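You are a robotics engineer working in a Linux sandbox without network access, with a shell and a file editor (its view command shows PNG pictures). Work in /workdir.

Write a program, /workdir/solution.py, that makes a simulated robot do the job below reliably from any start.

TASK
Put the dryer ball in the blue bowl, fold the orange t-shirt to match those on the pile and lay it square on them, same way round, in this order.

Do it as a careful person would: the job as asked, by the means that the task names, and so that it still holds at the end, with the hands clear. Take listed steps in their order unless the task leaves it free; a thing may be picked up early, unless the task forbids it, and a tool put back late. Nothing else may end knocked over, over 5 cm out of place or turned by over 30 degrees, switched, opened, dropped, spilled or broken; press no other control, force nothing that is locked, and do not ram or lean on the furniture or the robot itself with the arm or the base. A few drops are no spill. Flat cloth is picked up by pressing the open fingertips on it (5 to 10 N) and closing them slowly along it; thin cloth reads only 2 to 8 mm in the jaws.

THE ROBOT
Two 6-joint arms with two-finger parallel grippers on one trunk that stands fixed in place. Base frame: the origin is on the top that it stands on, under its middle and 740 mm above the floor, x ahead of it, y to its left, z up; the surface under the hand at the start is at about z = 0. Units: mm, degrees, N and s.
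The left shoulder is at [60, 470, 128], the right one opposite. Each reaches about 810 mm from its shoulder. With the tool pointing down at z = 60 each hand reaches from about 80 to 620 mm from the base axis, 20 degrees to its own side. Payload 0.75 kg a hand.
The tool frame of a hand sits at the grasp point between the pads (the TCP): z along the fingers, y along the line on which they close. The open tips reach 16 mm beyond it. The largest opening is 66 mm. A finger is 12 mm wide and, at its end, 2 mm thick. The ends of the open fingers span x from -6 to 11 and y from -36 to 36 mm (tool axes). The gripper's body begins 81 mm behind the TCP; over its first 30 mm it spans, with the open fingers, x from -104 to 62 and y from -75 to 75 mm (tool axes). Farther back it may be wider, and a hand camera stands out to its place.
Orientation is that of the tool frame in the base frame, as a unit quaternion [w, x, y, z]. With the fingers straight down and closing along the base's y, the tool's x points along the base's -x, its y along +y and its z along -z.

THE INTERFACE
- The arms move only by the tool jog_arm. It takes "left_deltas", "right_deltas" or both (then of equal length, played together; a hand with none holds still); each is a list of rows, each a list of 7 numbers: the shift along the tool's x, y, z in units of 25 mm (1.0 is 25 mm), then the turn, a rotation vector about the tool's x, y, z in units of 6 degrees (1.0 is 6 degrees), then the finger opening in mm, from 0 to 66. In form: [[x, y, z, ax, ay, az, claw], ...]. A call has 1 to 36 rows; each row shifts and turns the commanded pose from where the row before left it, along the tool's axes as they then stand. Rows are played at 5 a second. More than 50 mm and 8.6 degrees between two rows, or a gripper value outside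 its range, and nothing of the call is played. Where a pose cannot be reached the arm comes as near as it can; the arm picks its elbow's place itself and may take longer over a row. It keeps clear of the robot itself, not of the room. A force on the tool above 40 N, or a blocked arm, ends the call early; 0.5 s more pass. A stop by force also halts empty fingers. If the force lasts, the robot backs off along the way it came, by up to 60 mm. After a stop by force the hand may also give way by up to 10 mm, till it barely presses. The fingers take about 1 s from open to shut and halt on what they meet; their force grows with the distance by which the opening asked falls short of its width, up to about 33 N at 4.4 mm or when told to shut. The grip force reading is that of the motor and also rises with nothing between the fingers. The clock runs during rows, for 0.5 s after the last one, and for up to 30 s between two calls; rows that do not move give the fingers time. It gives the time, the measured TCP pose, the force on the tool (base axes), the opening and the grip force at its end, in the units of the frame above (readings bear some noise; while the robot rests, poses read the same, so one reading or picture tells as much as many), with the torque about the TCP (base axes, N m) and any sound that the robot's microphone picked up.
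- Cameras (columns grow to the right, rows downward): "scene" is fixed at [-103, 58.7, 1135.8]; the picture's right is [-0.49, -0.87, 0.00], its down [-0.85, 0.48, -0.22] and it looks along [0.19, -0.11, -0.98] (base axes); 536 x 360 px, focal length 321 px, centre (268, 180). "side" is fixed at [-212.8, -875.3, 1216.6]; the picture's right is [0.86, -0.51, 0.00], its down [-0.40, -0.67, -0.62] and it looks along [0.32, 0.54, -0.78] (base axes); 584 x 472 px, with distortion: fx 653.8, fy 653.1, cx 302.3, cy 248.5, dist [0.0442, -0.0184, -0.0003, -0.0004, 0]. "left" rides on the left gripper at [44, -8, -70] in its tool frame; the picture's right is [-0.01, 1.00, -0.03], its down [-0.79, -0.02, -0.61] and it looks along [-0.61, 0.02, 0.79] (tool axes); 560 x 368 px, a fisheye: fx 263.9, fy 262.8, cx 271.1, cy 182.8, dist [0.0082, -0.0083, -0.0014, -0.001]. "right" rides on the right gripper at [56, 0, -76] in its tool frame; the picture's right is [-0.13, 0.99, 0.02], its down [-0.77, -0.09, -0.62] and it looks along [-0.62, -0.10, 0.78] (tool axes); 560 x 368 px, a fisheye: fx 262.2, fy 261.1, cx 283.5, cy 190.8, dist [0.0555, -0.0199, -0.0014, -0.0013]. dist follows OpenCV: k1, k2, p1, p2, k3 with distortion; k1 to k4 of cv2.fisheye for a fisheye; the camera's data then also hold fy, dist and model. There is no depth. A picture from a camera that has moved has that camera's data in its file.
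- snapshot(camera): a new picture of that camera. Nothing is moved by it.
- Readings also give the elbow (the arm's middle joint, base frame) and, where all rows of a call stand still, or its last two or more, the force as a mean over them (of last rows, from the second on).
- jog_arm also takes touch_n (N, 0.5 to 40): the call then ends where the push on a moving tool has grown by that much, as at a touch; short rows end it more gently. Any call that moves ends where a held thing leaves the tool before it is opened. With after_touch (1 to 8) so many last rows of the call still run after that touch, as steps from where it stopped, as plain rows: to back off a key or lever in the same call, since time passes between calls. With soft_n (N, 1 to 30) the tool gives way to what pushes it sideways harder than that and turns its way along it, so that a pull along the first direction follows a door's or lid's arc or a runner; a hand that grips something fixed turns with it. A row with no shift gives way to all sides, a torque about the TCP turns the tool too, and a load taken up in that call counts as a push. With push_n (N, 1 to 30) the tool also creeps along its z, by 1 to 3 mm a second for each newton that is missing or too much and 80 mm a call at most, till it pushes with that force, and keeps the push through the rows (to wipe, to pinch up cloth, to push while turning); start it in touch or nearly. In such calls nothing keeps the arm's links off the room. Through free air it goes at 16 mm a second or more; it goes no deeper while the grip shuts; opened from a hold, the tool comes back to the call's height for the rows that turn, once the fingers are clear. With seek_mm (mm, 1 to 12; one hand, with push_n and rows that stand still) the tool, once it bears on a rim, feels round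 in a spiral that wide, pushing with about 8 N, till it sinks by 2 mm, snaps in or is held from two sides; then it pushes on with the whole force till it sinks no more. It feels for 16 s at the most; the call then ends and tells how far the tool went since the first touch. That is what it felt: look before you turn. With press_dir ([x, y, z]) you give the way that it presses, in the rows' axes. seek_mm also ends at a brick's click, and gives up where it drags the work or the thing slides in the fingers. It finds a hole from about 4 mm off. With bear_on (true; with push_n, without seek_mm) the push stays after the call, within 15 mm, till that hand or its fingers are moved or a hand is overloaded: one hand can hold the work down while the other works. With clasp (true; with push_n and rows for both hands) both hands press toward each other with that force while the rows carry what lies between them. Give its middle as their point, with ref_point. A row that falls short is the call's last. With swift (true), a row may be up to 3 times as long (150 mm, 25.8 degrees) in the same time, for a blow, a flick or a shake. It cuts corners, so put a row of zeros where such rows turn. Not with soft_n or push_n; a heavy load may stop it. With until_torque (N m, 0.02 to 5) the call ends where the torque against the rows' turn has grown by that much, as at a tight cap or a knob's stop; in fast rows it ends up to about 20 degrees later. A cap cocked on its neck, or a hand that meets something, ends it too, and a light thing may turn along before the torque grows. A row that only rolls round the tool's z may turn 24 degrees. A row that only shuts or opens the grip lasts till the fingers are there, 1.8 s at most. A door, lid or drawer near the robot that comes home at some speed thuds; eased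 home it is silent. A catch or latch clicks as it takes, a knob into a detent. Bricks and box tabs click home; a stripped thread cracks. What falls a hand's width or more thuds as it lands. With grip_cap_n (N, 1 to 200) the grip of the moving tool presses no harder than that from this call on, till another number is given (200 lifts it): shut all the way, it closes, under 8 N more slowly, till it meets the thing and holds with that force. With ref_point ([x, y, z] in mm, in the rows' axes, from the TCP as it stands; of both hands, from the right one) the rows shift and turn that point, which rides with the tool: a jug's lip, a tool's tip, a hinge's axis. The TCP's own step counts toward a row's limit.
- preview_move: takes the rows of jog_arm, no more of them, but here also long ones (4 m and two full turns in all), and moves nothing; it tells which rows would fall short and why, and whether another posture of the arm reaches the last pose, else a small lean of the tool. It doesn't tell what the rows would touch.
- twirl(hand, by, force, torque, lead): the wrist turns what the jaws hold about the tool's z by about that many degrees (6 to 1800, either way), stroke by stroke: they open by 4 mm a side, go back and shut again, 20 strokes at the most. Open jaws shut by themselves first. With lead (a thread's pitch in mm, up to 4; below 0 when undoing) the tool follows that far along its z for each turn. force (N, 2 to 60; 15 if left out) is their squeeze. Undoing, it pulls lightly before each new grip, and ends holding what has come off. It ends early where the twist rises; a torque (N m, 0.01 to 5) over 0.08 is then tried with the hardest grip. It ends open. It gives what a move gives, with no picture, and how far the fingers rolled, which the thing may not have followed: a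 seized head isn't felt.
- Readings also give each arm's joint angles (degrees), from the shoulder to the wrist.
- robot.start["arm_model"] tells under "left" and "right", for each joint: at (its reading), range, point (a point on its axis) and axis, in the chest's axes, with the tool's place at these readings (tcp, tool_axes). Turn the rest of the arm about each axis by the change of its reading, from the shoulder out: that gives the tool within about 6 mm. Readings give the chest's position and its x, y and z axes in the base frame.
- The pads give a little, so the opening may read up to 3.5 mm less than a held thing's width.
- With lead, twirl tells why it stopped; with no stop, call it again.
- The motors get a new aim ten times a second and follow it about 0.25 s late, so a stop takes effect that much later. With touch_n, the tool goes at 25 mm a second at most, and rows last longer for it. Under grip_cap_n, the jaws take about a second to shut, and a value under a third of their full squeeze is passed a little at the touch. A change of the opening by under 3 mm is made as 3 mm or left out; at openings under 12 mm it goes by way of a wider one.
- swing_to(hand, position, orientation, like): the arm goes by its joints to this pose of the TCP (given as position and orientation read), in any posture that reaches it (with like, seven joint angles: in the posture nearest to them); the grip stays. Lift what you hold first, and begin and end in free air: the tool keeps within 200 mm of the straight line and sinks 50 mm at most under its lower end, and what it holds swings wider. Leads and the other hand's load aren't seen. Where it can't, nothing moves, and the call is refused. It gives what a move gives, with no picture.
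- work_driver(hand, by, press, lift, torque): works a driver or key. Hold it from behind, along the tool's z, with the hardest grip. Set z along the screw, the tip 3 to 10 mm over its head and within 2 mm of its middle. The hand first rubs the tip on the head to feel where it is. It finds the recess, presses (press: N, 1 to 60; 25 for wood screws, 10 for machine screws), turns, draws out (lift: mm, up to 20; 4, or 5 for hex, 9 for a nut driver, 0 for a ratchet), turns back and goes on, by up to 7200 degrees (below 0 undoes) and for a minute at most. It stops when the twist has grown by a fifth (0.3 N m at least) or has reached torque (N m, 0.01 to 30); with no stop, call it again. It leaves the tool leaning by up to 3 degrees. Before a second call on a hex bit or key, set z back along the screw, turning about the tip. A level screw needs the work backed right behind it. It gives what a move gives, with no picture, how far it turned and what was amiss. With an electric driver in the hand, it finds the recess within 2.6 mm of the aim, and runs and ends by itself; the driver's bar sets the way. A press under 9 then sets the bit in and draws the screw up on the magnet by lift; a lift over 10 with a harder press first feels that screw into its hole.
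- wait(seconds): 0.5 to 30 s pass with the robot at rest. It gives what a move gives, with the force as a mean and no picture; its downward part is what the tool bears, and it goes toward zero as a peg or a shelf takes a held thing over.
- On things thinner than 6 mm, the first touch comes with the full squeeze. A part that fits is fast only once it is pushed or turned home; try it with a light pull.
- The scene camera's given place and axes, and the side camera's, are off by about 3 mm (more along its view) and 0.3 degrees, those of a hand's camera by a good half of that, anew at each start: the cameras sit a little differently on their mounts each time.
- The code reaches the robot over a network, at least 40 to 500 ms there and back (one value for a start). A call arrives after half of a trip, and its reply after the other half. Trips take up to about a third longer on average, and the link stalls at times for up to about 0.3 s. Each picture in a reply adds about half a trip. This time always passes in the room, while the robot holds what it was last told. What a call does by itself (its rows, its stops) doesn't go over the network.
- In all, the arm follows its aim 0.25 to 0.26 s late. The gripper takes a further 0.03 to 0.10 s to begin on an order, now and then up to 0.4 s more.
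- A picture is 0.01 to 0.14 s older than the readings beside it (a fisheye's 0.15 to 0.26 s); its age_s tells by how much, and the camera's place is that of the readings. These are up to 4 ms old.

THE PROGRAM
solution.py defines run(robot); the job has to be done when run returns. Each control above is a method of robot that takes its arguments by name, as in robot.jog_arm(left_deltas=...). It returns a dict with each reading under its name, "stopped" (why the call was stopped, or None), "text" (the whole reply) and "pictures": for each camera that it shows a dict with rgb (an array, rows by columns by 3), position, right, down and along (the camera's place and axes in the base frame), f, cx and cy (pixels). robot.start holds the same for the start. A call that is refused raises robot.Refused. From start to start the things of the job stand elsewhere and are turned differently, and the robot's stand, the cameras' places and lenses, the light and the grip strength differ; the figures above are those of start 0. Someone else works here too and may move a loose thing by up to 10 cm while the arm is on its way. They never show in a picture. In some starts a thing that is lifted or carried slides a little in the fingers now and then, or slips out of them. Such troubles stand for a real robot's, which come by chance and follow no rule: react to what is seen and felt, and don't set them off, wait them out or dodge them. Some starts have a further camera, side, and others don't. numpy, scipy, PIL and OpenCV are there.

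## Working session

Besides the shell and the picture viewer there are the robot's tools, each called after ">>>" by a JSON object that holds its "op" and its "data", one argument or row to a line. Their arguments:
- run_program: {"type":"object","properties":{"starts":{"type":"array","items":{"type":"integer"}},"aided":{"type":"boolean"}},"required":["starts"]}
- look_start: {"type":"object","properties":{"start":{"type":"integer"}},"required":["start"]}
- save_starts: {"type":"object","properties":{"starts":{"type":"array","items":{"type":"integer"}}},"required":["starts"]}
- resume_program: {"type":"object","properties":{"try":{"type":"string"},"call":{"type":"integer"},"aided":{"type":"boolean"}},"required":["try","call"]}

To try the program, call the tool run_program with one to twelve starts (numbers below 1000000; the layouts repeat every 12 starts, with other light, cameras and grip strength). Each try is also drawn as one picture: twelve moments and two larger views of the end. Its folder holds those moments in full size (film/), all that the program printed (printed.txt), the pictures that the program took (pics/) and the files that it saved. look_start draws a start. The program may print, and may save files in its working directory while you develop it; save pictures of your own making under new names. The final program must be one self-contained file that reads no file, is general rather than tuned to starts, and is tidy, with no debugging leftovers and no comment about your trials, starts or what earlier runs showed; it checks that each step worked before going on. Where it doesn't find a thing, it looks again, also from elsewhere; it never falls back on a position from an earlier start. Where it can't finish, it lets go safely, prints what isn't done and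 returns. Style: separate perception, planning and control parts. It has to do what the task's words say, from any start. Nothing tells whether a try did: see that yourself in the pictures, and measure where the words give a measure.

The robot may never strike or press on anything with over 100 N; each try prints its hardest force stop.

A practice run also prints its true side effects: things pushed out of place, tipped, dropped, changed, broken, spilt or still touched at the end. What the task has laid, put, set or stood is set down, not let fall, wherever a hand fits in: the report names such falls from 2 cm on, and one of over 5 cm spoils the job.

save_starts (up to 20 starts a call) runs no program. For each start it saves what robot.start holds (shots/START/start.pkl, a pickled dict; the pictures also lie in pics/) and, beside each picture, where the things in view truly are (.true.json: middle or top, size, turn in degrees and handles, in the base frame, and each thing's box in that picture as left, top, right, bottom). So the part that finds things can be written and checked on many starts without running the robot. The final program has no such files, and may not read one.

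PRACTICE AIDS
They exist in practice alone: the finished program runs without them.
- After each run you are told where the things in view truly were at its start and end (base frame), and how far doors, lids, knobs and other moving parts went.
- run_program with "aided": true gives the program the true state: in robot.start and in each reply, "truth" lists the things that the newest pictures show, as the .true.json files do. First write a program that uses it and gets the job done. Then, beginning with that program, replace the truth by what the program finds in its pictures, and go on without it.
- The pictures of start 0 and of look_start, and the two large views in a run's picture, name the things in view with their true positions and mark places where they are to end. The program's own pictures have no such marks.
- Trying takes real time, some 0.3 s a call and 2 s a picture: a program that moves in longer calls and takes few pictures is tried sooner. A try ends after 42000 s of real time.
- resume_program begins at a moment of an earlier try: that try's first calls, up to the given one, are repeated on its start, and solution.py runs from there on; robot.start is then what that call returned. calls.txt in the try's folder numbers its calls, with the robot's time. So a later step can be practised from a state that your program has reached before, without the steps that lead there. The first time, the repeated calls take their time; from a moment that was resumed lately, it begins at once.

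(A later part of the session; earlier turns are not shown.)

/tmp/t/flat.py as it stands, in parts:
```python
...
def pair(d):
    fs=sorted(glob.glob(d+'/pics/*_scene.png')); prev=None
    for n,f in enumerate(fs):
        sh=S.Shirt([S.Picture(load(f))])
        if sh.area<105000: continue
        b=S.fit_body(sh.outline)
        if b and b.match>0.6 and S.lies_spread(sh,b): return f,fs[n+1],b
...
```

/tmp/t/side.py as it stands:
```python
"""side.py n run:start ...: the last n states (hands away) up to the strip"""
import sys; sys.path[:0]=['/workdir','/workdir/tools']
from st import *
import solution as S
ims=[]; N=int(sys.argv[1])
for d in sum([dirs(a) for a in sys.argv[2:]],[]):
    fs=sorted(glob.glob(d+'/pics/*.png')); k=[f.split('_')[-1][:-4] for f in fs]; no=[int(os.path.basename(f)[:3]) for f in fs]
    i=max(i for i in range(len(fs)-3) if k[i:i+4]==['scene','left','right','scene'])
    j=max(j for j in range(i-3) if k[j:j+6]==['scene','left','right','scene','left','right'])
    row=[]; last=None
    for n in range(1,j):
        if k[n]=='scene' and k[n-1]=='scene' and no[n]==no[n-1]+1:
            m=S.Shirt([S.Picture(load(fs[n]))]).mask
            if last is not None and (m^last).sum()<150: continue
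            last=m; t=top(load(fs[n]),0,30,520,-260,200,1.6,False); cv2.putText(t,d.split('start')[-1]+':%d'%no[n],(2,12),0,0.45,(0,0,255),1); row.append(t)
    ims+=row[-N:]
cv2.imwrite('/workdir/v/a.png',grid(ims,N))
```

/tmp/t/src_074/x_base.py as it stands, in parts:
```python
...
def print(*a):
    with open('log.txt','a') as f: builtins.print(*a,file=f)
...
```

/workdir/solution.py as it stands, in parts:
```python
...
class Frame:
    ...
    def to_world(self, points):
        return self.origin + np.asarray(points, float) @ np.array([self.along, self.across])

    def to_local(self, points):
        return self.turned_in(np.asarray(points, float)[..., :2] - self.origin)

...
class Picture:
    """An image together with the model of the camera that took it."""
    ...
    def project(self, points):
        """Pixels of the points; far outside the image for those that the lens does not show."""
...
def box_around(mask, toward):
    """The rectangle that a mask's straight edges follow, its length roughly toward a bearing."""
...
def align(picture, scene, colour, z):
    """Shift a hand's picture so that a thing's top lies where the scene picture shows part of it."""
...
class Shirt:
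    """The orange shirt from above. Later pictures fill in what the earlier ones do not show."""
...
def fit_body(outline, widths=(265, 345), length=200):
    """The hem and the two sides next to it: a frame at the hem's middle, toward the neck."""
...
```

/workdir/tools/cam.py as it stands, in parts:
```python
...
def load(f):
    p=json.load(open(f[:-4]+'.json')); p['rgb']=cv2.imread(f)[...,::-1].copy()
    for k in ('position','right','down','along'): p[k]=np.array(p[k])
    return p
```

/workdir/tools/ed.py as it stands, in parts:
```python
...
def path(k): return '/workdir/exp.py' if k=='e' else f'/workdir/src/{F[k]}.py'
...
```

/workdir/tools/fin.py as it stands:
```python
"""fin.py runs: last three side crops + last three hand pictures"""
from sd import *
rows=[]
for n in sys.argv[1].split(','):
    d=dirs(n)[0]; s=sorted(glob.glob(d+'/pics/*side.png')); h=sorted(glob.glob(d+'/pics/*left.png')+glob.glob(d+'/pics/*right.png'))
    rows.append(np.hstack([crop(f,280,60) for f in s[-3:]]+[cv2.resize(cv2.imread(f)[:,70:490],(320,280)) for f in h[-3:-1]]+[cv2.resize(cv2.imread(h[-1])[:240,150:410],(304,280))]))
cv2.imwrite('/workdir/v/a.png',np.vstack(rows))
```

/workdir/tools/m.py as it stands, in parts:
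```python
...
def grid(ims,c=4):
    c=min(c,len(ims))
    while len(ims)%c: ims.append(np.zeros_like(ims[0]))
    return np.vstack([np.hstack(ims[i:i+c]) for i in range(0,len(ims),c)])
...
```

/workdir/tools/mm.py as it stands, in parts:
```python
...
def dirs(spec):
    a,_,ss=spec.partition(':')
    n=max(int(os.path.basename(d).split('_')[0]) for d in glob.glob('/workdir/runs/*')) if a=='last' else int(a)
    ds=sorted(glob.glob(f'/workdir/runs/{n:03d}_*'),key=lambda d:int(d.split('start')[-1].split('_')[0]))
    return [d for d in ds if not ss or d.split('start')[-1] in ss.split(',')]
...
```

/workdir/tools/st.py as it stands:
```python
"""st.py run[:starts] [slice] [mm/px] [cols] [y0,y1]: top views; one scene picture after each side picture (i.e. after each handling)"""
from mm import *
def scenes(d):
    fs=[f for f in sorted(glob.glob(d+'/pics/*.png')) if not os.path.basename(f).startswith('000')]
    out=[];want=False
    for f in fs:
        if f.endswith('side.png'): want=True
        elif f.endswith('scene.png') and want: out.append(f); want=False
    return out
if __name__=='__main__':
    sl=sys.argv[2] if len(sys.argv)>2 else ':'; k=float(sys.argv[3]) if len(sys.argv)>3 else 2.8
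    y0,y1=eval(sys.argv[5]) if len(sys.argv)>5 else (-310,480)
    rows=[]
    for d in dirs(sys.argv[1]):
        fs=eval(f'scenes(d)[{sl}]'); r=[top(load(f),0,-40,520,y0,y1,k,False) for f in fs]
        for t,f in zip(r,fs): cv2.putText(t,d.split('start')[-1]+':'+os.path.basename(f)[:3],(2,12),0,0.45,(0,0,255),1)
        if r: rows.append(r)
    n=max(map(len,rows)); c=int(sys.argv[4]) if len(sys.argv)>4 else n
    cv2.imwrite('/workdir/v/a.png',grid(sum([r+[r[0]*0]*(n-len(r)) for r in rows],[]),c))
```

```bash
cd /workdir; sed -n 258,431p src/2_perception.py; sed -n 170,246p src/4_control.py
```

```text
    return edge if votes.max() > 0.35 else None


class Shirt:
    """The orange shirt from above. Later pictures fill in what the earlier ones do not show."""

    def __init__(self, pictures, z=CLOTH_LEVEL, within=BETWEEN_ARMS):
        cloth, white, known = np.zeros((3, *GRID.shape[:2]), bool)
        near = (np.abs(GRID[..., 1]) < 590) & (GRID[..., 0] > -150)
        for picture in pictures:
            colours, seen = from_above(picture, z)
            fresh = seen & (colours.max(axis=2) > 0.45) & ~ndimage.binary_erosion(known, iterations=2)
            cloth |= fresh & orange(colours * near[..., None])
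            white |= fresh & pale(colours, 0.85)
            known |= fresh
        cloth = largest(ndimage.binary_opening(cloth), within)
        self.mask = ndimage.binary_fill_holes(cloth)
        self.area = area(self.mask)
        self.white = white
        self.outline = outline_of(self.mask) if self.mask.any() else None
        unknown = ndimage.binary_opening(~known & ~self.mask, iterations=8)
        self.cut_off = GRID[self.mask & ndimage.binary_dilation(unknown, iterations=3)]

    @property
    def middle(self):
        return GRID[self.mask].mean(axis=0)

    def distance(self, points):
        cells = np.moveaxis((points[..., :2] - GRID_ORIGIN) / CELL, -1, 0)
        gaps = CELL * ndimage.distance_transform_edt(~self.mask)
        return ndimage.map_coordinates(gaps, cells, order=0, mode="nearest")

    def extent(self, point, direction):
        """How far the cloth goes from a point on it toward a bearing."""
        line = point[:2] + np.outer(np.arange(600), heading(direction))
        covered = ndimage.map_coordinates(self.mask, ((line - GRID_ORIGIN) / CELL).T, order=0)
        return float(np.argmin(covered))

    def half_width(self, frame, along, side):
        return self.extent(frame.point(along, 0), frame.angle + 90 * side)

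    def margins(self, frame, side):
        return np.array([self.half_width(frame, along, side) for along in SIDE_STATIONS])

    def shoulder_length(self, parcel, side):
        """How far the edge of one shoulder lies from the fold, once the shirt is stacked."""
        starts = [parcel.frame.point(0, side * across) for across in range(44, 72, 4)]
        return parcel.length / 2 + np.mean([self.extent(start, parcel.frame.angle + 180) for start in starts])

    def centre_line(self, frame, *stations):
        """A frame through the cloth's middle at two stations along another frame."""
        first, last = (frame.point(at, (self.half_width(frame, at, 1) - self.half_width(frame, at, -1)) / 2)
                       for at in stations)
        return Frame(first, bearing(last - first))

    def far_end(self, frame):
        """Where the middle of the cloth's far end lies in a frame that runs along the cloth."""
        along, across = frame.to_local(GRID[self.mask]).T
        end = along[np.abs(across) < 100].max(initial=0)
        sides = across[along > end - 65]
        return end, np.clip((sides.min(initial=0) + sides.max(initial=0)) / 2, -10, 10)


def find_collar(pictures, frame):
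    """A frame at the far end of the strip that runs along another frame, while its hem is held up."""
    beyond_wrists = BETWEEN_ARMS & (frame.to_local(GRID)[..., 0] > 250)
    along, across = Shirt(pictures, within=beyond_wrists).far_end(frame)
    return frame.moved(along, across) if 270 < along < 380 else None


def has_moved(picture, colour, z, mask):
    """Whether a thing's colour shows well outside the cells that it covered, and their bays."""
    colours, seen = from_above(picture, z)
    around = CELL * ndimage.distance_transform_edt(~mask) < 110
    outside = CELL * ndimage.distance_transform_edt(around) < 110 - 12
    patch = largest(ndimage.binary_opening(colour(colours * around[..., None]) & seen))
    return area(patch & outside) > 1000


def shirt_edge_rays(picture):
    """Rays of a hand camera to where the shirt borders on the bare table."""
    colours = cv2.GaussianBlur(balanced(picture), (0, 0), 1.0)
    cloth = ndimage.binary_opening(orange(colours), iterations=2)
    table = pale(colours, 0.55) & ~cloth
    edge = cloth & ~ndimage.binary_erosion(cloth, border_value=1)
    edge &= ndimage.binary_dilation(ndimage.binary_erosion(table, iterations=2), iterations=5)
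    pixels = np.argwhere(edge)[::3, ::-1]
    return picture.rays(pixels) if len(pixels) else np.zeros((0, 3))


def fit_body(outline, widths=(265, 345), length=200):
    """The hem and the two sides next to it: a frame at the hem's middle, toward the neck."""
    steps = np.linalg.norm(outline.points - np.roll(outline.points, 1, axis=0), axis=1)
    best = None
    for angle in np.arange(0.0, 360.0, 1.0):
        frame = Frame((0, 0), angle)
        along, across = frame.to_local(outline.points).T
        facing = frame.turned_in(outline.normals)
        hem = (facing[:, 0] < -0.85) & (along < along.min() + 40)
        if hem.sum() < 20:
            continue
        start = np.median(along[hem])
        beside = along < start + length
        sides = [beside & (sign * facing[:, 1] > 0.85) for sign in (1, -1)]
        if min(side.sum() for side in sides) < 15:
            continue
        left, right = (np.median(across[side]) for side in sides)
        if not widths[0] < left - right < widths[1]:
            continue
        stray = beside & ((across > left + 20) | (across < right - 20))
        misses = np.select([hem, *sides], [along - start, across - left, across - right], 1e3)
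        matched = steps @ np.where(stray, -1.0, 1 / (1 + (misses / 10) ** 2))
        match = matched / (left - right + 2 * length)
        if best is None or match > best.match:
            best = Body(Frame(frame.point(start, (left + right) / 2), angle), left - right, match)
    return best


def realigned(body, shirt, side, margins):
    """The body, moved so that one side of the shirt lies at the same margins from it as before."""
    drifts = side * np.clip(shirt.margins(body.frame, side) - margins, -25, 25)
    first, last = (body.frame.point(*station) for station in zip(SIDE_STATIONS, drifts))
    return body._replace(frame=Frame(first, bearing(last - first)).moved(-SIDE_STATIONS[0]))


def find_sleeves(outline):
    """Frames at the two cuffs of a heap, pointing out of the sleeves.

    A dropped shirt fans out between two straight flanks, and each of them ends in a sleeve.
    """
    def flank_length(angle):
        out = outline.points @ heading(angle)
        return np.sum((out > out.max() - 12) & (outline.normals @ heading(angle) > 0.9))

    lengths = {angle: flank_length(angle) for angle in range(0, 360, 4)}
    flanks = max(((angle, (angle + spread) % 360) for angle in lengths for spread in range(96, 144, 4)),
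                 key=lambda pair: lengths[pair[0]] * lengths[pair[1]])
    cuffs = []
    for angle, sign in zip(flanks, (1, -1)):
        frame = Frame((0, 0), angle - 90 * sign)
        along, out = (frame.to_local(outline.points) * [1, sign]).T
        end = along[out > out.max() - 32].max()
        cuffs.append(Frame(frame.point(end, sign * (out.max() - 23)), frame.angle))
    return cuffs


def find_corner(shirt, hem, direction):
    """A frame on the hem's corner that lies farthest in a direction, pointing out of the cloth."""
    points = shirt.outline.points[hem.to_local(shirt.outline.points)[:, 0] < 110]
    corner = points[np.argmax(points @ direction)]
    cloth = GRID[shirt.mask & (np.linalg.norm(GRID - corner, axis=-1) < 45)]
    return Frame(corner, bearing(corner - cloth.mean(axis=0)))


def lies_spread(shirt, body):
    """Whether the shirt lies flat and face down, at full length, with its hem toward the robot."""
    flat = body.match > 0.78 and shirt.area > 1.2 * body.width**2
    return flat and abs(body.frame.angle) < 15 and area(shirt.white & shirt.mask) < 800


def flares(shirt, body, side):
    """Whether the hem's corner lies outside the fold on one side, so that the shirt is wider there."""
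    frame = body.frame
    corner = find_corner(shirt, frame, side * frame.across - 0.35 * frame.along)
    at_hem = side * frame.to_local(corner.origin)[1] + shirt.half_width(frame, 50, -side)
    return at_hem > shirt.half_width(frame, 200, side) + shirt.half_width(frame, 200, -side) + 12


def shows_front(shirt, parcel):
    """Whether the folded shirt's print is on top, and toward the end that its frame points to."""
    printed = shirt.white & (parcel.distance(GRID) < -25)
    return area(printed) > 800 and parcel.frame.to_local(GRID[printed].mean(axis=0))[0] > 0


                for hand in rows:
                    self.arms[hand].adopt_reading()
                raise Setback(f"a move was cut short ({reply['stopped'] or 'out of reach'})")

    def press(self, spots, force):
        """Lower the fingertips to spots on a surface, whose height is roughly known, till they bear."""
        paths = {}
        for hand, spot in spots.items():
            arm = self.arms[hand]
            aim = spot[:2] - arm.lag
            paths[hand] = [Waypoint(at_height(aim, arm.goal.tip[2] - 4), speed=60),
                           Waypoint(at_height(aim, spot[2] + 12), speed=120),
                           Waypoint(at_height(aim, spot[2] - force / arm.stiffness), speed=50)]
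        for _ in range(12):
            self.move(paths)
            paths = {}
            for hand in spots:
                arm = self.arms[hand]
                lack = force - arm.force[2]
                if not -7 < lack < 2.5:
                    deeper = lack / arm.stiffness + 1.5 * (lack > 0)
                    paths[hand] = [Waypoint(arm.goal.tip - deeper * UP)]
            if not paths:
                return
        raise Setback("the fingertips did not come to rest on the surface")

    def feel_table(self, hand, spot, turn):
        """Touch the bare table gently, to learn its height for this arm."""
        arm = self.arms[hand]
        self.travel({hand: Waypoint(at_height(spot, 26), turn, 14.0)})
        idle = arm.force[2]
        lowest = turn.apply(list(product((-6, 6), (-9, 9), [0])))[:, 2].min()
        for z in np.arange(14.0 - lowest, -40.0, -min(4.0, 8 / arm.stiffness)):
            self.move({hand: [Waypoint(at_height(spot, z), speed=50)]})
            if arm.force[2] > idle + 6:
                return arm.calibration.observe_height(*arm.reading, -lowest)
        raise Setback("the table was not felt")

    def pinch(self, grips, force):
        """Press the open fingertips on the cloth and close them slowly along it."""
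        self.press({hand: grip[0].tip + UP for hand, grip in grips.items()}, force)
        pressed = {hand: self.arms[hand].goal.tip - grip[0].tip for hand, grip in grips.items()}
        # A ridge of cloth may pop out or a fingertip may snag; the fingers then go on from there.
        for _ in range(5):
            with suppress(Setback):
                return self.move({hand: [step._replace(tip=step.tip + pressed[hand], speed=42)
                                         for step in grip[1:] + 2 * grip[-1:]
                                         if step.opening <= max(self.arms[hand].width, 0)]
                                  for hand, grip in grips.items()})
        raise Setback("the fingers could not be shut on the cloth")

    def stroke(self, strokes, force=7.5):
        """Press the shut fingertips on a surface and draw them along it."""
        height = max(start.tip[2] for start, _ in strokes.values()) + 62
        above = {hand: Waypoint(at_height(start.tip, height), start.turn, 0.0)
                 for hand, (start, _) in strokes.items()}
        if all(np.linalg.norm(goal.tip - self.arms[hand].tip) < 90 for hand, goal in above.items()):
            self.move({hand: [goal._replace(speed=120)] for hand, goal in above.items()})
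        else:
            self.travel(above)
        self.press({hand: start.tip for hand, (start, _) in strokes.items()}, force)
        self.move({hand: [end._replace(tip=self.arms[hand].goal.tip + end.tip - start.tip)]
                   for hand, (start, end) in strokes.items()})
        self.move({hand: [Waypoint(at_height(self.arms[hand].tip, height), speed=120)] for hand in strokes})

    def let_go(self, hands):
        """Open the fingers just enough, so that they do not plough the cloth, and draw them off."""
        self.move({hand: [Waypoint(opening=24.0)] for hand in hands})
        paths = {}
        for hand in hands:
            tip, turn, *_ = self.arms[hand].goal
            eased = tip + JOINT_FRICTION / self.arms[hand].stiffness * UP
            paths[hand] = [Waypoint(eased)] + [Waypoint(eased + rise * UP - 25 * turn.apply(UP), speed=100)
                                               for rise in (15, 35)]
        self.move(paths)
```

```bash
cd /workdir/tools; rm -f ../v/a.png; python /tmp/t/fin.py 074
```

```text
456 L222 W198 centre [325 370] a7 fill 0.90 out 3 extra pics 1
457 L240 W201 centre [286 284] a6 fill 0.89 out 3 extra pics 0
458 L226 W189 centre [315 346] a9 fill 0.92 out 2 extra pics 0
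459 L234 W192 centre [237 247] a14 fill 0.89 out 3 extra pics 0
460 L234 W218 centre [282 327] a2 fill 0.83 out 3 extra pics 0
461 L233 W196 centre [300 307] a-2 fill 0.91 out 3 extra pics 1
462 L234 W183 centre [303 344] a9 fill 0.90 out 2 extra pics 0
463 L232 W178 centre [310 376] a18 fill 0.90 out 4 extra pics 0
464 L226 W192 centre [300 387] a-3 fill 0.91 out 3 extra pics 0
465 L221 W191 centre [198 280] a-0 fill 0.90 out 5 extra pics 1
466 L226 W190 centre [279 316] a-11 fill 0.90 out 1 extra pics 0
467 L232 W190 centre [267 298] a16 fill 0.91 out 4 extra pics 1
```

View /workdir/v/a.png

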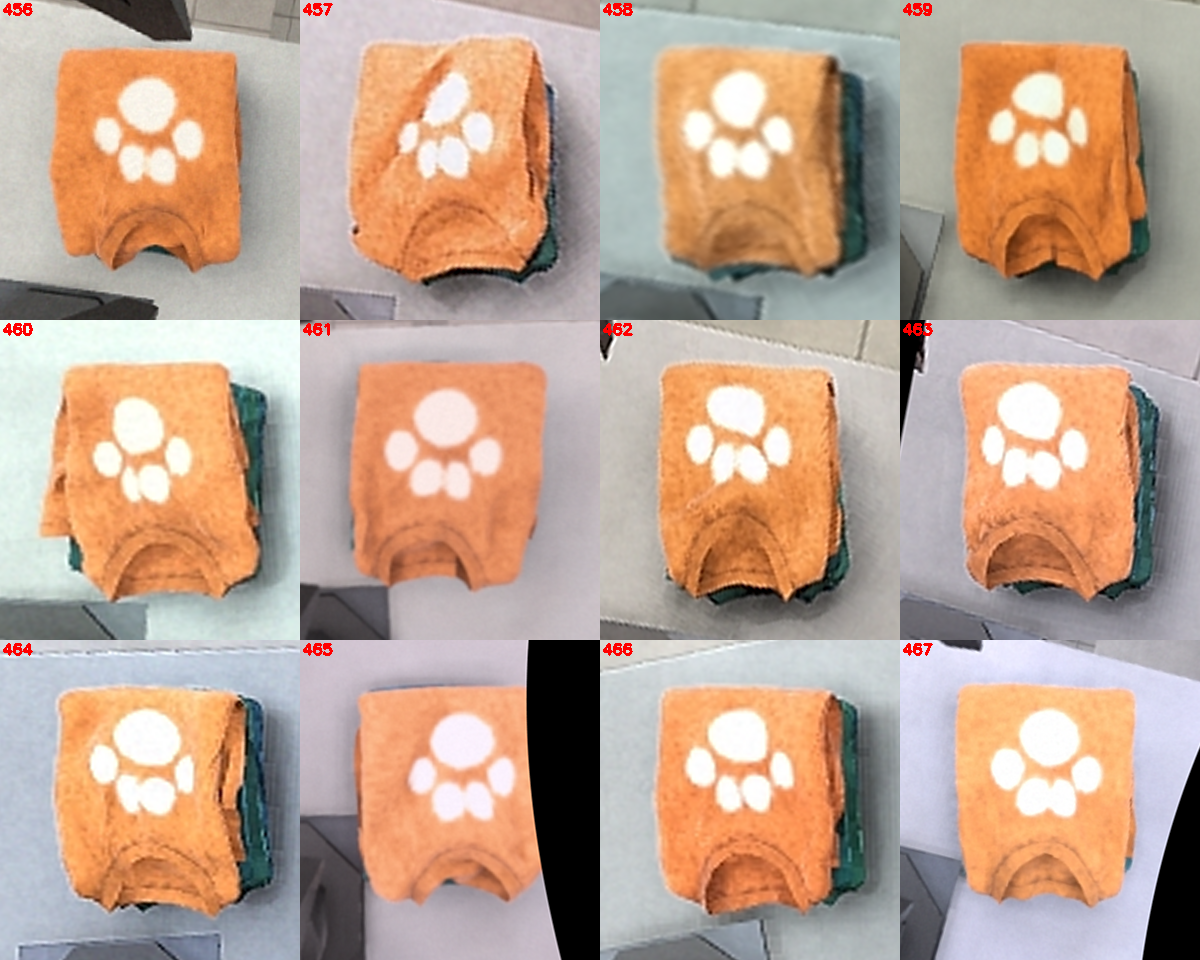

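```bash
cd /workdir/tools; rm -f ../v/a.png; python /tmp/t/side.py 5 074:457,460,464,466; cat st.py; cat /tmp/t/lift2.py
```

```text
"""st.py run[:starts] [slice] [mm/px] [cols] [y0,y1]: top views; one scene picture after each side picture (i.e. after each handling)"""
from mm import *
def scenes(d):
    fs=[f for f in sorted(glob.glob(d+'/pics/*.png')) if not os.path.basename(f).startswith('000')]
    out=[];want=False
    for f in fs:
        if f.endswith('side.png'): want=True
        elif f.endswith('scene.png') and want: out.append(f); want=False
    return out
if __name__=='__main__':
    sl=sys.argv[2] if len(sys.argv)>2 else ':'; k=float(sys.argv[3]) if len(sys.argv)>3 else 2.8
    y0,y1=eval(sys.argv[5]) if len(sys.argv)>5 else (-310,480)
    rows=[]
    for d in dirs(sys.argv[1]):
        fs=eval(f'scenes(d)[{sl}]'); r=[top(load(f),0,-40,520,y0,y1,k,False) for f in fs]
        for t,f in zip(r,fs): cv2.putText(t,d.split('start')[-1]+':'+os.path.basename(f)[:3],(2,12),0,0.45,(0,0,255),1)
        if r: rows.append(r)
    n=max(map(len,rows)); c=int(sys.argv[4]) if len(sys.argv)>4 else n
    cv2.imwrite('/workdir/v/a.png',grid(sum([r+[r[0]*0]*(n-len(r)) for r in rows],[]),c))
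"""lift2.py run:start ...: strip, hem held up, parcel, lifted, stacked"""
import sys; sys.path[:0]=['/workdir','/workdir/tools']
from st import *
import solution as S
ims=[]
def view(q,fr,z,k):
    u,v=np.meshgrid(k*np.arange(160,-160,-1),k*np.arange(125,-125,-1),indexing='ij')
    px=q.project(np.dstack([fr.to_world(np.dstack([u,v])),np.full(u.shape,z)])).astype(np.float32)
    return cv2.remap(q.rgb,px[...,0],px[...,1],cv2.INTER_CUBIC).clip(0,255).astype(np.uint8)[...,::-1].copy()
P=lambda f:S.Picture(load(f))
for d in sum([dirs(a) for a in sys.argv[1:]],[]):
    fs=sorted(glob.glob(d+'/pics/*.png')); k=[f.split('_')[-1][:-4] for f in fs]
    i=max(i for i in range(len(fs)-3) if k[i:i+4]==['scene','left','right','scene'])
    p=P(fs[i-1]); b=S.box_around(S.Shirt([p],14).mask,0)
    j=max(j for j in range(i-3) if k[j:j+6]==['scene','left','right','scene','left','right'])
    s=P(fs[j-1]); sb=S.box_around(S.Shirt([s],6).mask,0)
    n=min(n for n in range(j+6,len(fs)) if k[n]=='scene')
    e=P(fs[min(n for n in range(i+4,len(fs)) if k[n]=='scene')]); eb=S.box_around(S.Shirt([e],74).mask,0)
    r=[view(s,sb.frame,6,1.45),view(P(fs[n]),b.frame,14,1),view(p,b.frame,14,1),view(P(fs[i+3]),b.frame.moved(-70),160,1),view(e,eb.frame,74,1)]
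    cv2.putText(r[0],os.path.basename(d).replace('start',''),(2,14),0,0.5,(0,0,255),2); ims+=r
cv2.imwrite('/workdir/v/a.png',grid(ims,5))
```

View /workdir/v/a.png

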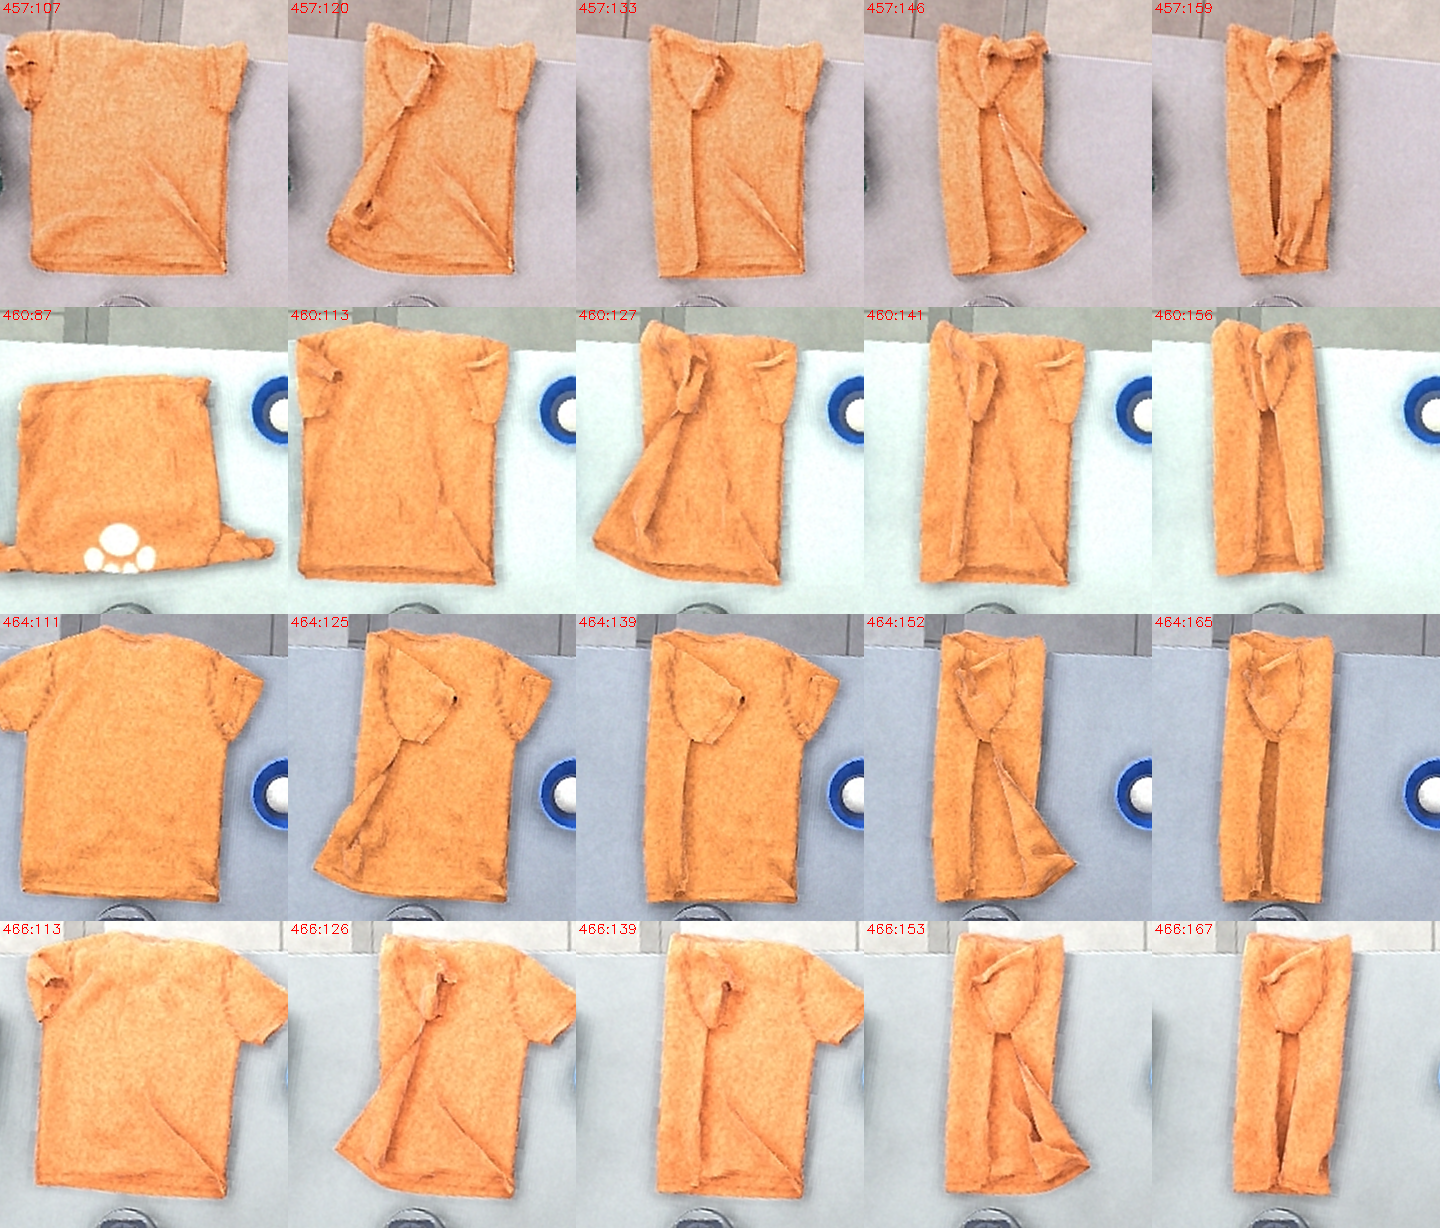

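```bash
cd /workdir/tools; rm -f ../v/a.png; python /tmp/t/lift2.py 074:457,460,464,459; sed -n 396,468p ../src/3_planning.py
```

```text
def fold_place(pile, parcel):
    """A frame on the pile where the parcel's fold is aimed at."""
    return pile.frame.moved(parcel.length / 2 + 3, 3)


def laying_on(fold, hand, hang, beyond):
    """The path on which a hanging parcel is let down beyond the place for its fold and drawn back.

    The hands roll right over, which tautens the collar, and come down last, so that it is not tucked under.
    """
    end = fold.point(9 - hang, 0, PILE_TOP + 24)
    lean = np.interp(reach(hand, end), (100, 250), (0, 38))
    last_roll = fullest_roll(hand, end, fold.angle, lean)

    def turn(back):
        roll = np.interp(back, (0.3, 0.9), (min(146, last_roll), last_roll))
        return rolled(hand, fold.angle, roll, 55 + back * (lean - 55))

    path = [Waypoint(fold.point(beyond - 90, -SWING, PILE_TOP + hang + 30), turn(0), speed=100)]
    for back, up in ((0, 1.06), (0.3, 0.76), (0.66, 0.44), (0.88, 0.31)):
        tip = fold.point(beyond - back * hang, -SWING * (1 - back), PILE_TOP + 4 + up * hang)
        path.append(Waypoint(tip, turn(back), speed=110))
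    # A stretched arm sags as it draws back.
    above = fold.point(15 - hang, 0, PILE_TOP + np.interp(reach(hand, fold.origin), (400, 700), (50, 63)))
    return path + [Waypoint(above, turn(1), speed=60), Waypoint(end, turn(1), speed=50)]


def stacking(holds, parcel, hang, pile, beyond):
    """Carry the lifted parcel over to the pile and lay it down face up."""
    fold, paths = fold_place(pile, parcel), {}
    half = np.linalg.norm(holds["left"].tip - holds["right"].tip) / 2
    for hand, hold in holds.items():
        paths[hand] = [hold._replace(tip=at_height(hold.tip, PILE_TOP + hang + 30)),
                       *laying_on(fold.moved(0, half * SIDE[hand]), hand, hang, beyond)]
    return paths


def smoothing(holds):
    """Strokes outward from between where the hands let go, which take the slack out of the collar."""
    left, right = (holds[hand].tip for hand in HANDS)
    frame = Frame((left + right) / 2, bearing(left - right) - 90)
    # The stretched right arm keeps its hold best, so its stroke ends where the cloth is to stay.
    ends = {"left": [(0, 45), (0, 75)], "right": [(0, -47), (3, -68)]}
    return {hand: [Waypoint(frame.point(*end, STACK_LEVEL - 4), hold.turn, 0.0, 40) for end in ends[hand]]
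            for hand, hold in holds.items()}


def unrolling(shirt, parcel, side):
    """A stroke out over one shoulder's edge, while the other hand pins the stacked shirt down."""
    edge, strokes = parcel.frame.moved(parcel.length / 2 - shirt.shoulder_length(parcel, side)), {}
    # The right hand does not reach across the pile's middle, and a stretched arm trails far behind.
    pin = (75, min(45 * side, -10))
    for hand in HANDS:
        beyond = np.interp(reach(hand, edge.origin), (250, 650), (20, 50))
        ends = [(14, 62 * side), (-beyond, 64 * side)] if SIDE[hand] == side else [pin, pin]
        tips = [edge.point(*end, STACK_LEVEL - 4) for end in ends]
        lean = np.interp(reach(hand, tips[1]), (100, 250), (0, 38))
        turn = rolled(hand, edge.angle, fullest_roll(hand, tips[1], edge.angle, lean), lean)
        strokes[hand] = [Waypoint(tip, turn, 0.0, 40) for tip in tips]
    return strokes


def shifting(parcel, place, z):
    """Strokes on two opposite corners of the parcel, which shift it to a place."""
    strokes, diagonal = {}, parcel.frame.angle + 43
    for hand, side in SIDE.items():
        start, end = (frame.point(58 * side, 54 * side, z - 4) for frame in (parcel.frame, place))
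        turn = tool(yaw_closing_along(hand, start, diagonal, -30), -15 * side, diagonal)
        strokes[hand] = [Waypoint(tip, turn, 0.0, 40) for tip in (start, end + 8 * unit(end - start))]
    return strokes
```

View /workdir/v/a.png

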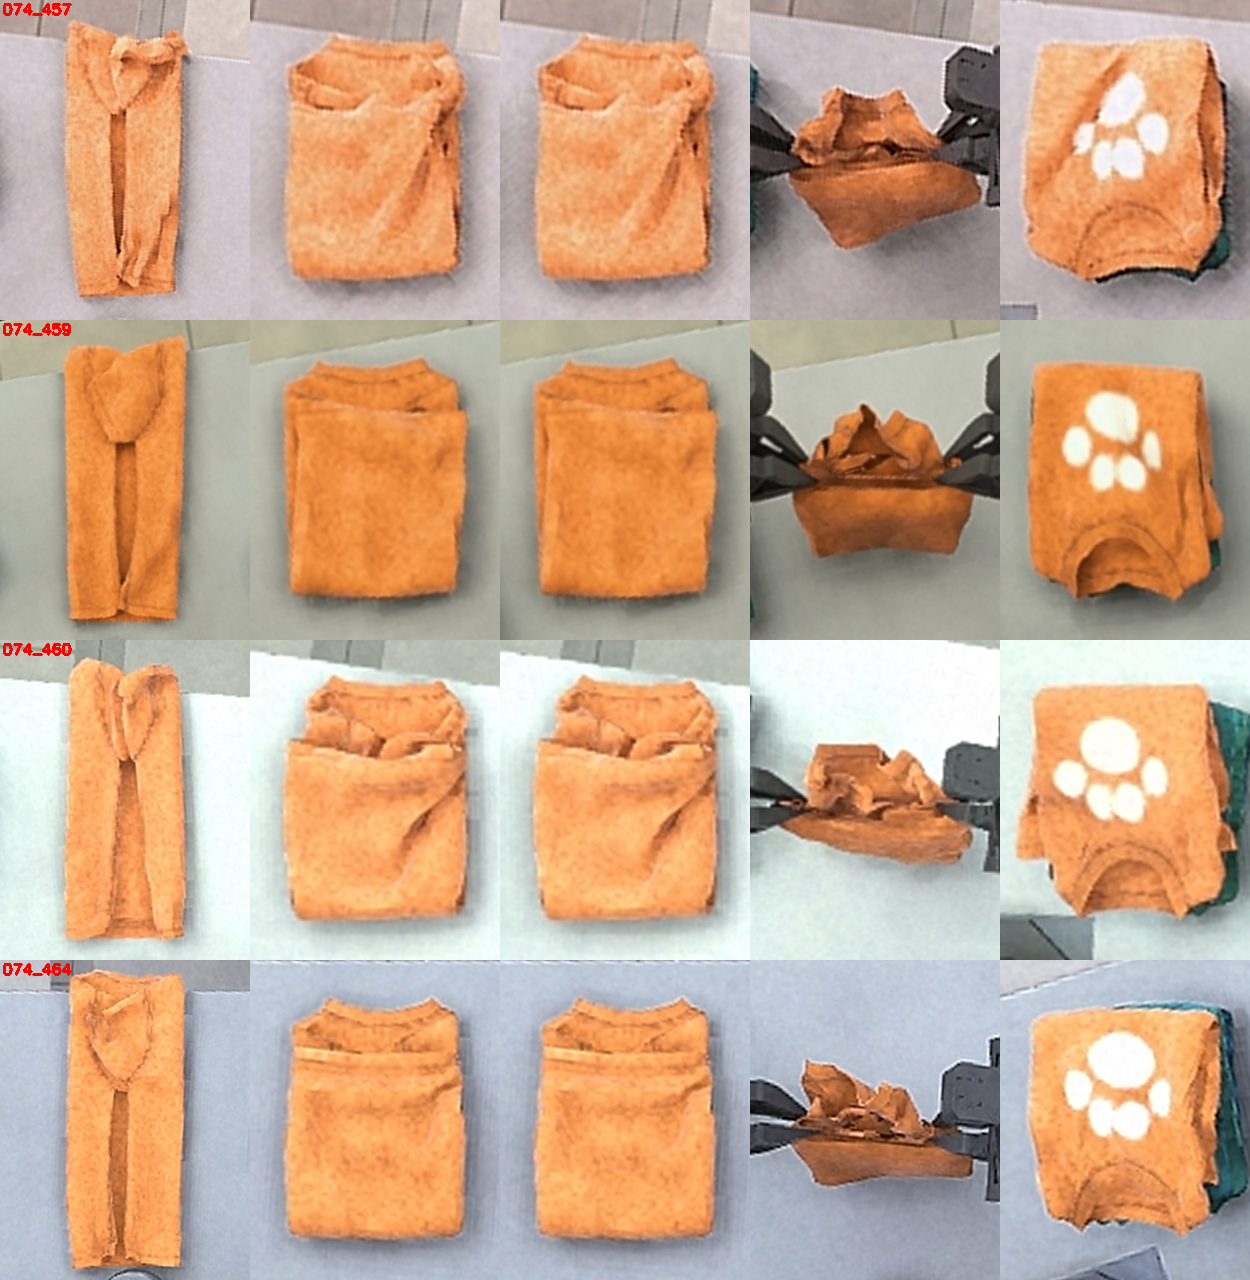

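```bash
cd /workdir; ls runs | cut -d_ -f1 | uniq -c | tail -32 | tr '\n' ';'; echo; cat tools/mm.py; cat /tmp/t/flat.py; nproc
```

```text
     12 043;      1 044;      1 045;      1 046;     12 047;      1 048;     12 049;     12 050;      1 051;      1 052;     12 053;     12 054;     12 055;      1 056;     12 057;      6 058;      6 059;     12 060;     12 061;     12 062;     12 063;     12 064;     12 065;      1 066;      1 067;      1 068;      1 069;      1 070;      1 071;      1 072;      1 073;     12 074;
"""mm.py run[:s1,s2] [cams] [slice a:b of pictures] [W]: pictures of every start of a run"""
from m import *
def dirs(spec):
    a,_,ss=spec.partition(':')
    n=max(int(os.path.basename(d).split('_')[0]) for d in glob.glob('/workdir/runs/*')) if a=='last' else int(a)
    ds=sorted(glob.glob(f'/workdir/runs/{n:03d}_*'),key=lambda d:int(d.split('start')[-1].split('_')[0]))
    return [d for d in ds if not ss or d.split('start')[-1] in ss.split(',')]
if __name__=='__main__':
    cams=(sys.argv[2] if len(sys.argv)>2 else 'scene,side,left,right').split(',')
    sl=sys.argv[3] if len(sys.argv)>3 else ':'
    W=int(sys.argv[4]) if len(sys.argv)>4 else 420
    rows=[]
    for d in dirs(sys.argv[1]):
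        fs=[f for f in sorted(glob.glob(d+'/pics/*.png')) if os.path.basename(f)[:-4].split('_')[1] in cams and not os.path.basename(f).startswith('000')]
        fs=eval(f'fs[{sl}]') if ':' in sl else [fs[int(i)] for i in sl.split(',') if -len(fs)<=int(i)<len(fs)]
        r=[tile(f,W,W*5//6) for f in fs]
        for t in r: cv2.putText(t,'s'+d.split('start')[-1],(4,34),0,0.55,(0,0,255),2)
        rows.append(r)
    n=max(map(len,rows)); c=max(1,1700//W)
    if n<=c: c=c//n*n
    ims=[]
    for r in rows: ims+=r+[np.zeros((W*5//6,W,3),np.uint8)]*((n-len(r)) if n<=c else (-len(r))%c)
    cv2.imwrite('/workdir/v/a.png',grid(ims,c))
"""flat.py cols run:start ...: the hem before and after the flattening stroke"""
import sys; sys.path[:0]=['/workdir','/workdir/tools']
from st import *
import solution as S
S.log=lambda *a:0
def pair(d):
    fs=sorted(glob.glob(d+'/pics/*_scene.png')); prev=None
    for n,f in enumerate(fs):
        sh=S.Shirt([S.Picture(load(f))])
        if sh.area<105000: continue
        b=S.fit_body(sh.outline)
        if b and b.match>0.6 and S.lies_spread(sh,b): return f,fs[n+1],b
def view(f,b,k=1.3):
    q=S.Picture(load(f)); u,v=np.meshgrid(np.arange(150,-15,-k),np.arange(170,-170,-k),indexing='ij')
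    px=q.project(np.dstack([b.frame.to_world(np.dstack([u,v])),np.full(u.shape,4)])).astype(np.float32)
    r=cv2.GaussianBlur(cv2.remap(q.rgb,px[...,0],px[...,1],cv2.INTER_CUBIC).mean(axis=2),(0,0),1.0)
    return cv2.cvtColor((128+450*(r/np.median(r)-1)).clip(0,255).astype(np.uint8),cv2.COLOR_GRAY2BGR)
if __name__=='__main__':
    ims=[]
    for d in sum([dirs(a) for a in sys.argv[2:]],[]):
        r=pair(d)
        if not r: continue
        im=np.vstack([view(r[0],r[2]),view(r[1],r[2])]); im[:2]=(255,0,0); cv2.putText(im,d.split('start')[-1],(20,16),0,0.5,(0,0,255),2); ims.append(im)
    cv2.imwrite('/workdir/v/a.png',grid(ims,int(sys.argv[1])))
2
```

```bash
cd /workdir/tools; cat > /tmp/t/dbl.py <<'E'
"""dbl.py runs: sleeve reach after the spreading, and the end's size"""
import sys; sys.path[:0]=['/workdir','/workdir/tools','/tmp/t']
from st import *
import solution as S
from flat import pair
import pickle
out=[]
for d in sum([dirs(a) for a in sys.argv[1:]],[]):
    try:
        r=pair(d)
        if not r: continue
        sh=S.Shirt([S.Picture(load(r[1]))]); b=S.fit_body(sh.outline) or r[2]
        loc=b.frame.to_local(sh.outline.points)
        sl=[(s*loc[loc[:,0]>250,1]).max()-b.width/2 for s in (1,-1)]
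        fs=sorted(glob.glob(d+'/pics/*_scene.png')); p=S.Picture(load(fs[-1]))
        later=[S.Picture(load(f)) for f in sorted(glob.glob(d+'/pics/*.png')) if f>fs[-1] and 'side' not in f]
        for q in later: S.align(q,p,S.orange,S.STACK_LEVEL)
        e=S.Shirt([p]+later,S.STACK_LEVEL); x=S.box_around(e.mask,0)
        out.append((os.path.basename(d),sl[0],sl[1],b.width,x.length,x.width,e.area/x.length/x.width,r[0],r[1]))
    except Exception as ex: print(d,ex)
pickle.dump(out,open('/tmp/t/dbl.pkl','wb'))
for k in ((0,0),(1,0),(0,1),(1,1)):
    g=[o for o in out if (o[1]<55,o[2]<55)==tuple(map(bool,k))]
    print('doubled L,R',k,len(g),' '.join(f"{o[0].replace('_start',':')}({o[4]:.0f}x{o[5]:.0f},{o[6]:.2f})" for o in g))
E
time python /tmp/t/dbl.py 057 060 061 062 064 065 074
```

```text
doubled L,R (0, 0) 22 057:386(226x187,0.92) 057:393(235x177,0.94) 060:386(226x184,0.90) 060:401(230x189,0.92) 060:403(228x194,0.90) 060:407(231x185,0.92) 061:411(228x182,0.91) 061:413(225x190,0.91) 062:422(226x181,0.94) 062:426(235x177,0.91) 062:427(227x191,0.93) 064:448(234x177,0.90) 064:450(235x186,0.93) 064:453(229x177,0.92) 064:454(227x190,0.93) 065:1200(228x183,0.92) 065:60026(234x196,0.89) 065:120039(231x193,0.91) 065:360065(224x189,0.93) 065:480078(225x191,0.93) 065:840117(227x190,0.93) 074:464(226x192,0.91)
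doubled L,R (1, 0) 18 057:372(240x185,0.92) 057:375(221x186,0.94) 057:388(231x173,0.90) 057:390(232x182,0.93) 060:397(230x188,0.92) 060:399(232x188,0.93) 061:364(229x176,0.93) 061:402(243x189,0.90) 061:409(229x184,0.93) 064:447(227x181,0.94) 064:451(238x189,0.92) 065:240052(220x188,0.92) 065:600091(237x186,0.91) 065:960143(237x181,0.92) 074:459(234x192,0.89) 074:461(233x196,0.91) 074:466(226x190,0.90) 074:467(232x190,0.91)
doubled L,R (0, 1) 20 057:389(223x181,0.91) 057:391(227x191,0.87) 057:394(222x174,0.93) 060:392(232x213,0.90) 060:396(229x196,0.89) 060:400(228x196,0.89) 060:405(220x186,0.93) 060:406(224x188,0.90) 061:410(225x178,0.91) 061:415(239x186,0.90) 061:418(221x186,0.92) 061:419(241x198,0.90) 062:419(234x177,0.94) 062:423(234x204,0.87) 062:428(230x203,0.90) 064:445(213x187,0.88) 064:446(235x188,0.90) 065:900130(227x177,0.89) 074:458(226x189,0.92) 074:465(221x191,0.90)
doubled L,R (1, 1) 21 057:383(239x185,0.89) 057:392(267x168,0.94) 060:402(230x219,0.88) 061:344(225x204,0.90) 061:369(229x184,0.90) 061:408(224x198,0.91) 062:421(226x188,0.92) 062:424(235x195,0.89) 062:425(226x182,0.94) 062:430(223x176,0.92) 064:444(233x170,0.90) 064:449(230x180,0.93) 064:452(236x184,0.90) 064:455(231x183,0.92) 065:24013(224x177,0.89) 065:720104(235x197,0.89) 074:456(222x198,0.90) 074:457(240x201,0.89) 074:460(234x218,0.83) 074:462(234x183,0.90) 074:463(232x178,0.90)
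real	4m48.891s
user	4m17.092s
sys	0m19.001s
```

```bash
cd /workdir/tools; rm -f ../v/a.png; cat > /tmp/t/slv.py <<'E'
"""slv.py cols names...: the shoulders after the spreading"""
import sys; sys.path[:0]=['/workdir','/workdir/tools','/tmp/t']
from st import *
import solution as S, pickle
ims=[]
for o in pickle.load(open('/tmp/t/dbl.pkl','rb')):
    if not any(o[0].startswith(a) for a in sys.argv[2:]): continue
    q=S.Picture(load(o[8])); sh=S.Shirt([q]); b=S.fit_body(sh.outline); k=1.3
    u,v=np.meshgrid(np.arange(470,220,-k),np.arange(310,-310,-k),indexing='ij')
    px=q.project(np.dstack([b.frame.to_world(np.dstack([u,v])),np.full(u.shape,4)])).astype(np.float32)
    im=cv2.remap(q.rgb,px[...,0],px[...,1],cv2.INTER_CUBIC).clip(0,255).astype(np.uint8)[...,::-1].copy()
    cv2.putText(im,f"{o[0].split('start')[-1]} {o[1]:.0f} {o[2]:.0f} w{o[3]:.0f}",(160,180),0,0.5,(0,0,0),2); ims.append(im)
cv2.imwrite('/workdir/v/a.png',grid(ims,int(sys.argv[1])))
E
python /tmp/t/slv.py 3 074 064
```

```text
(no output)
```

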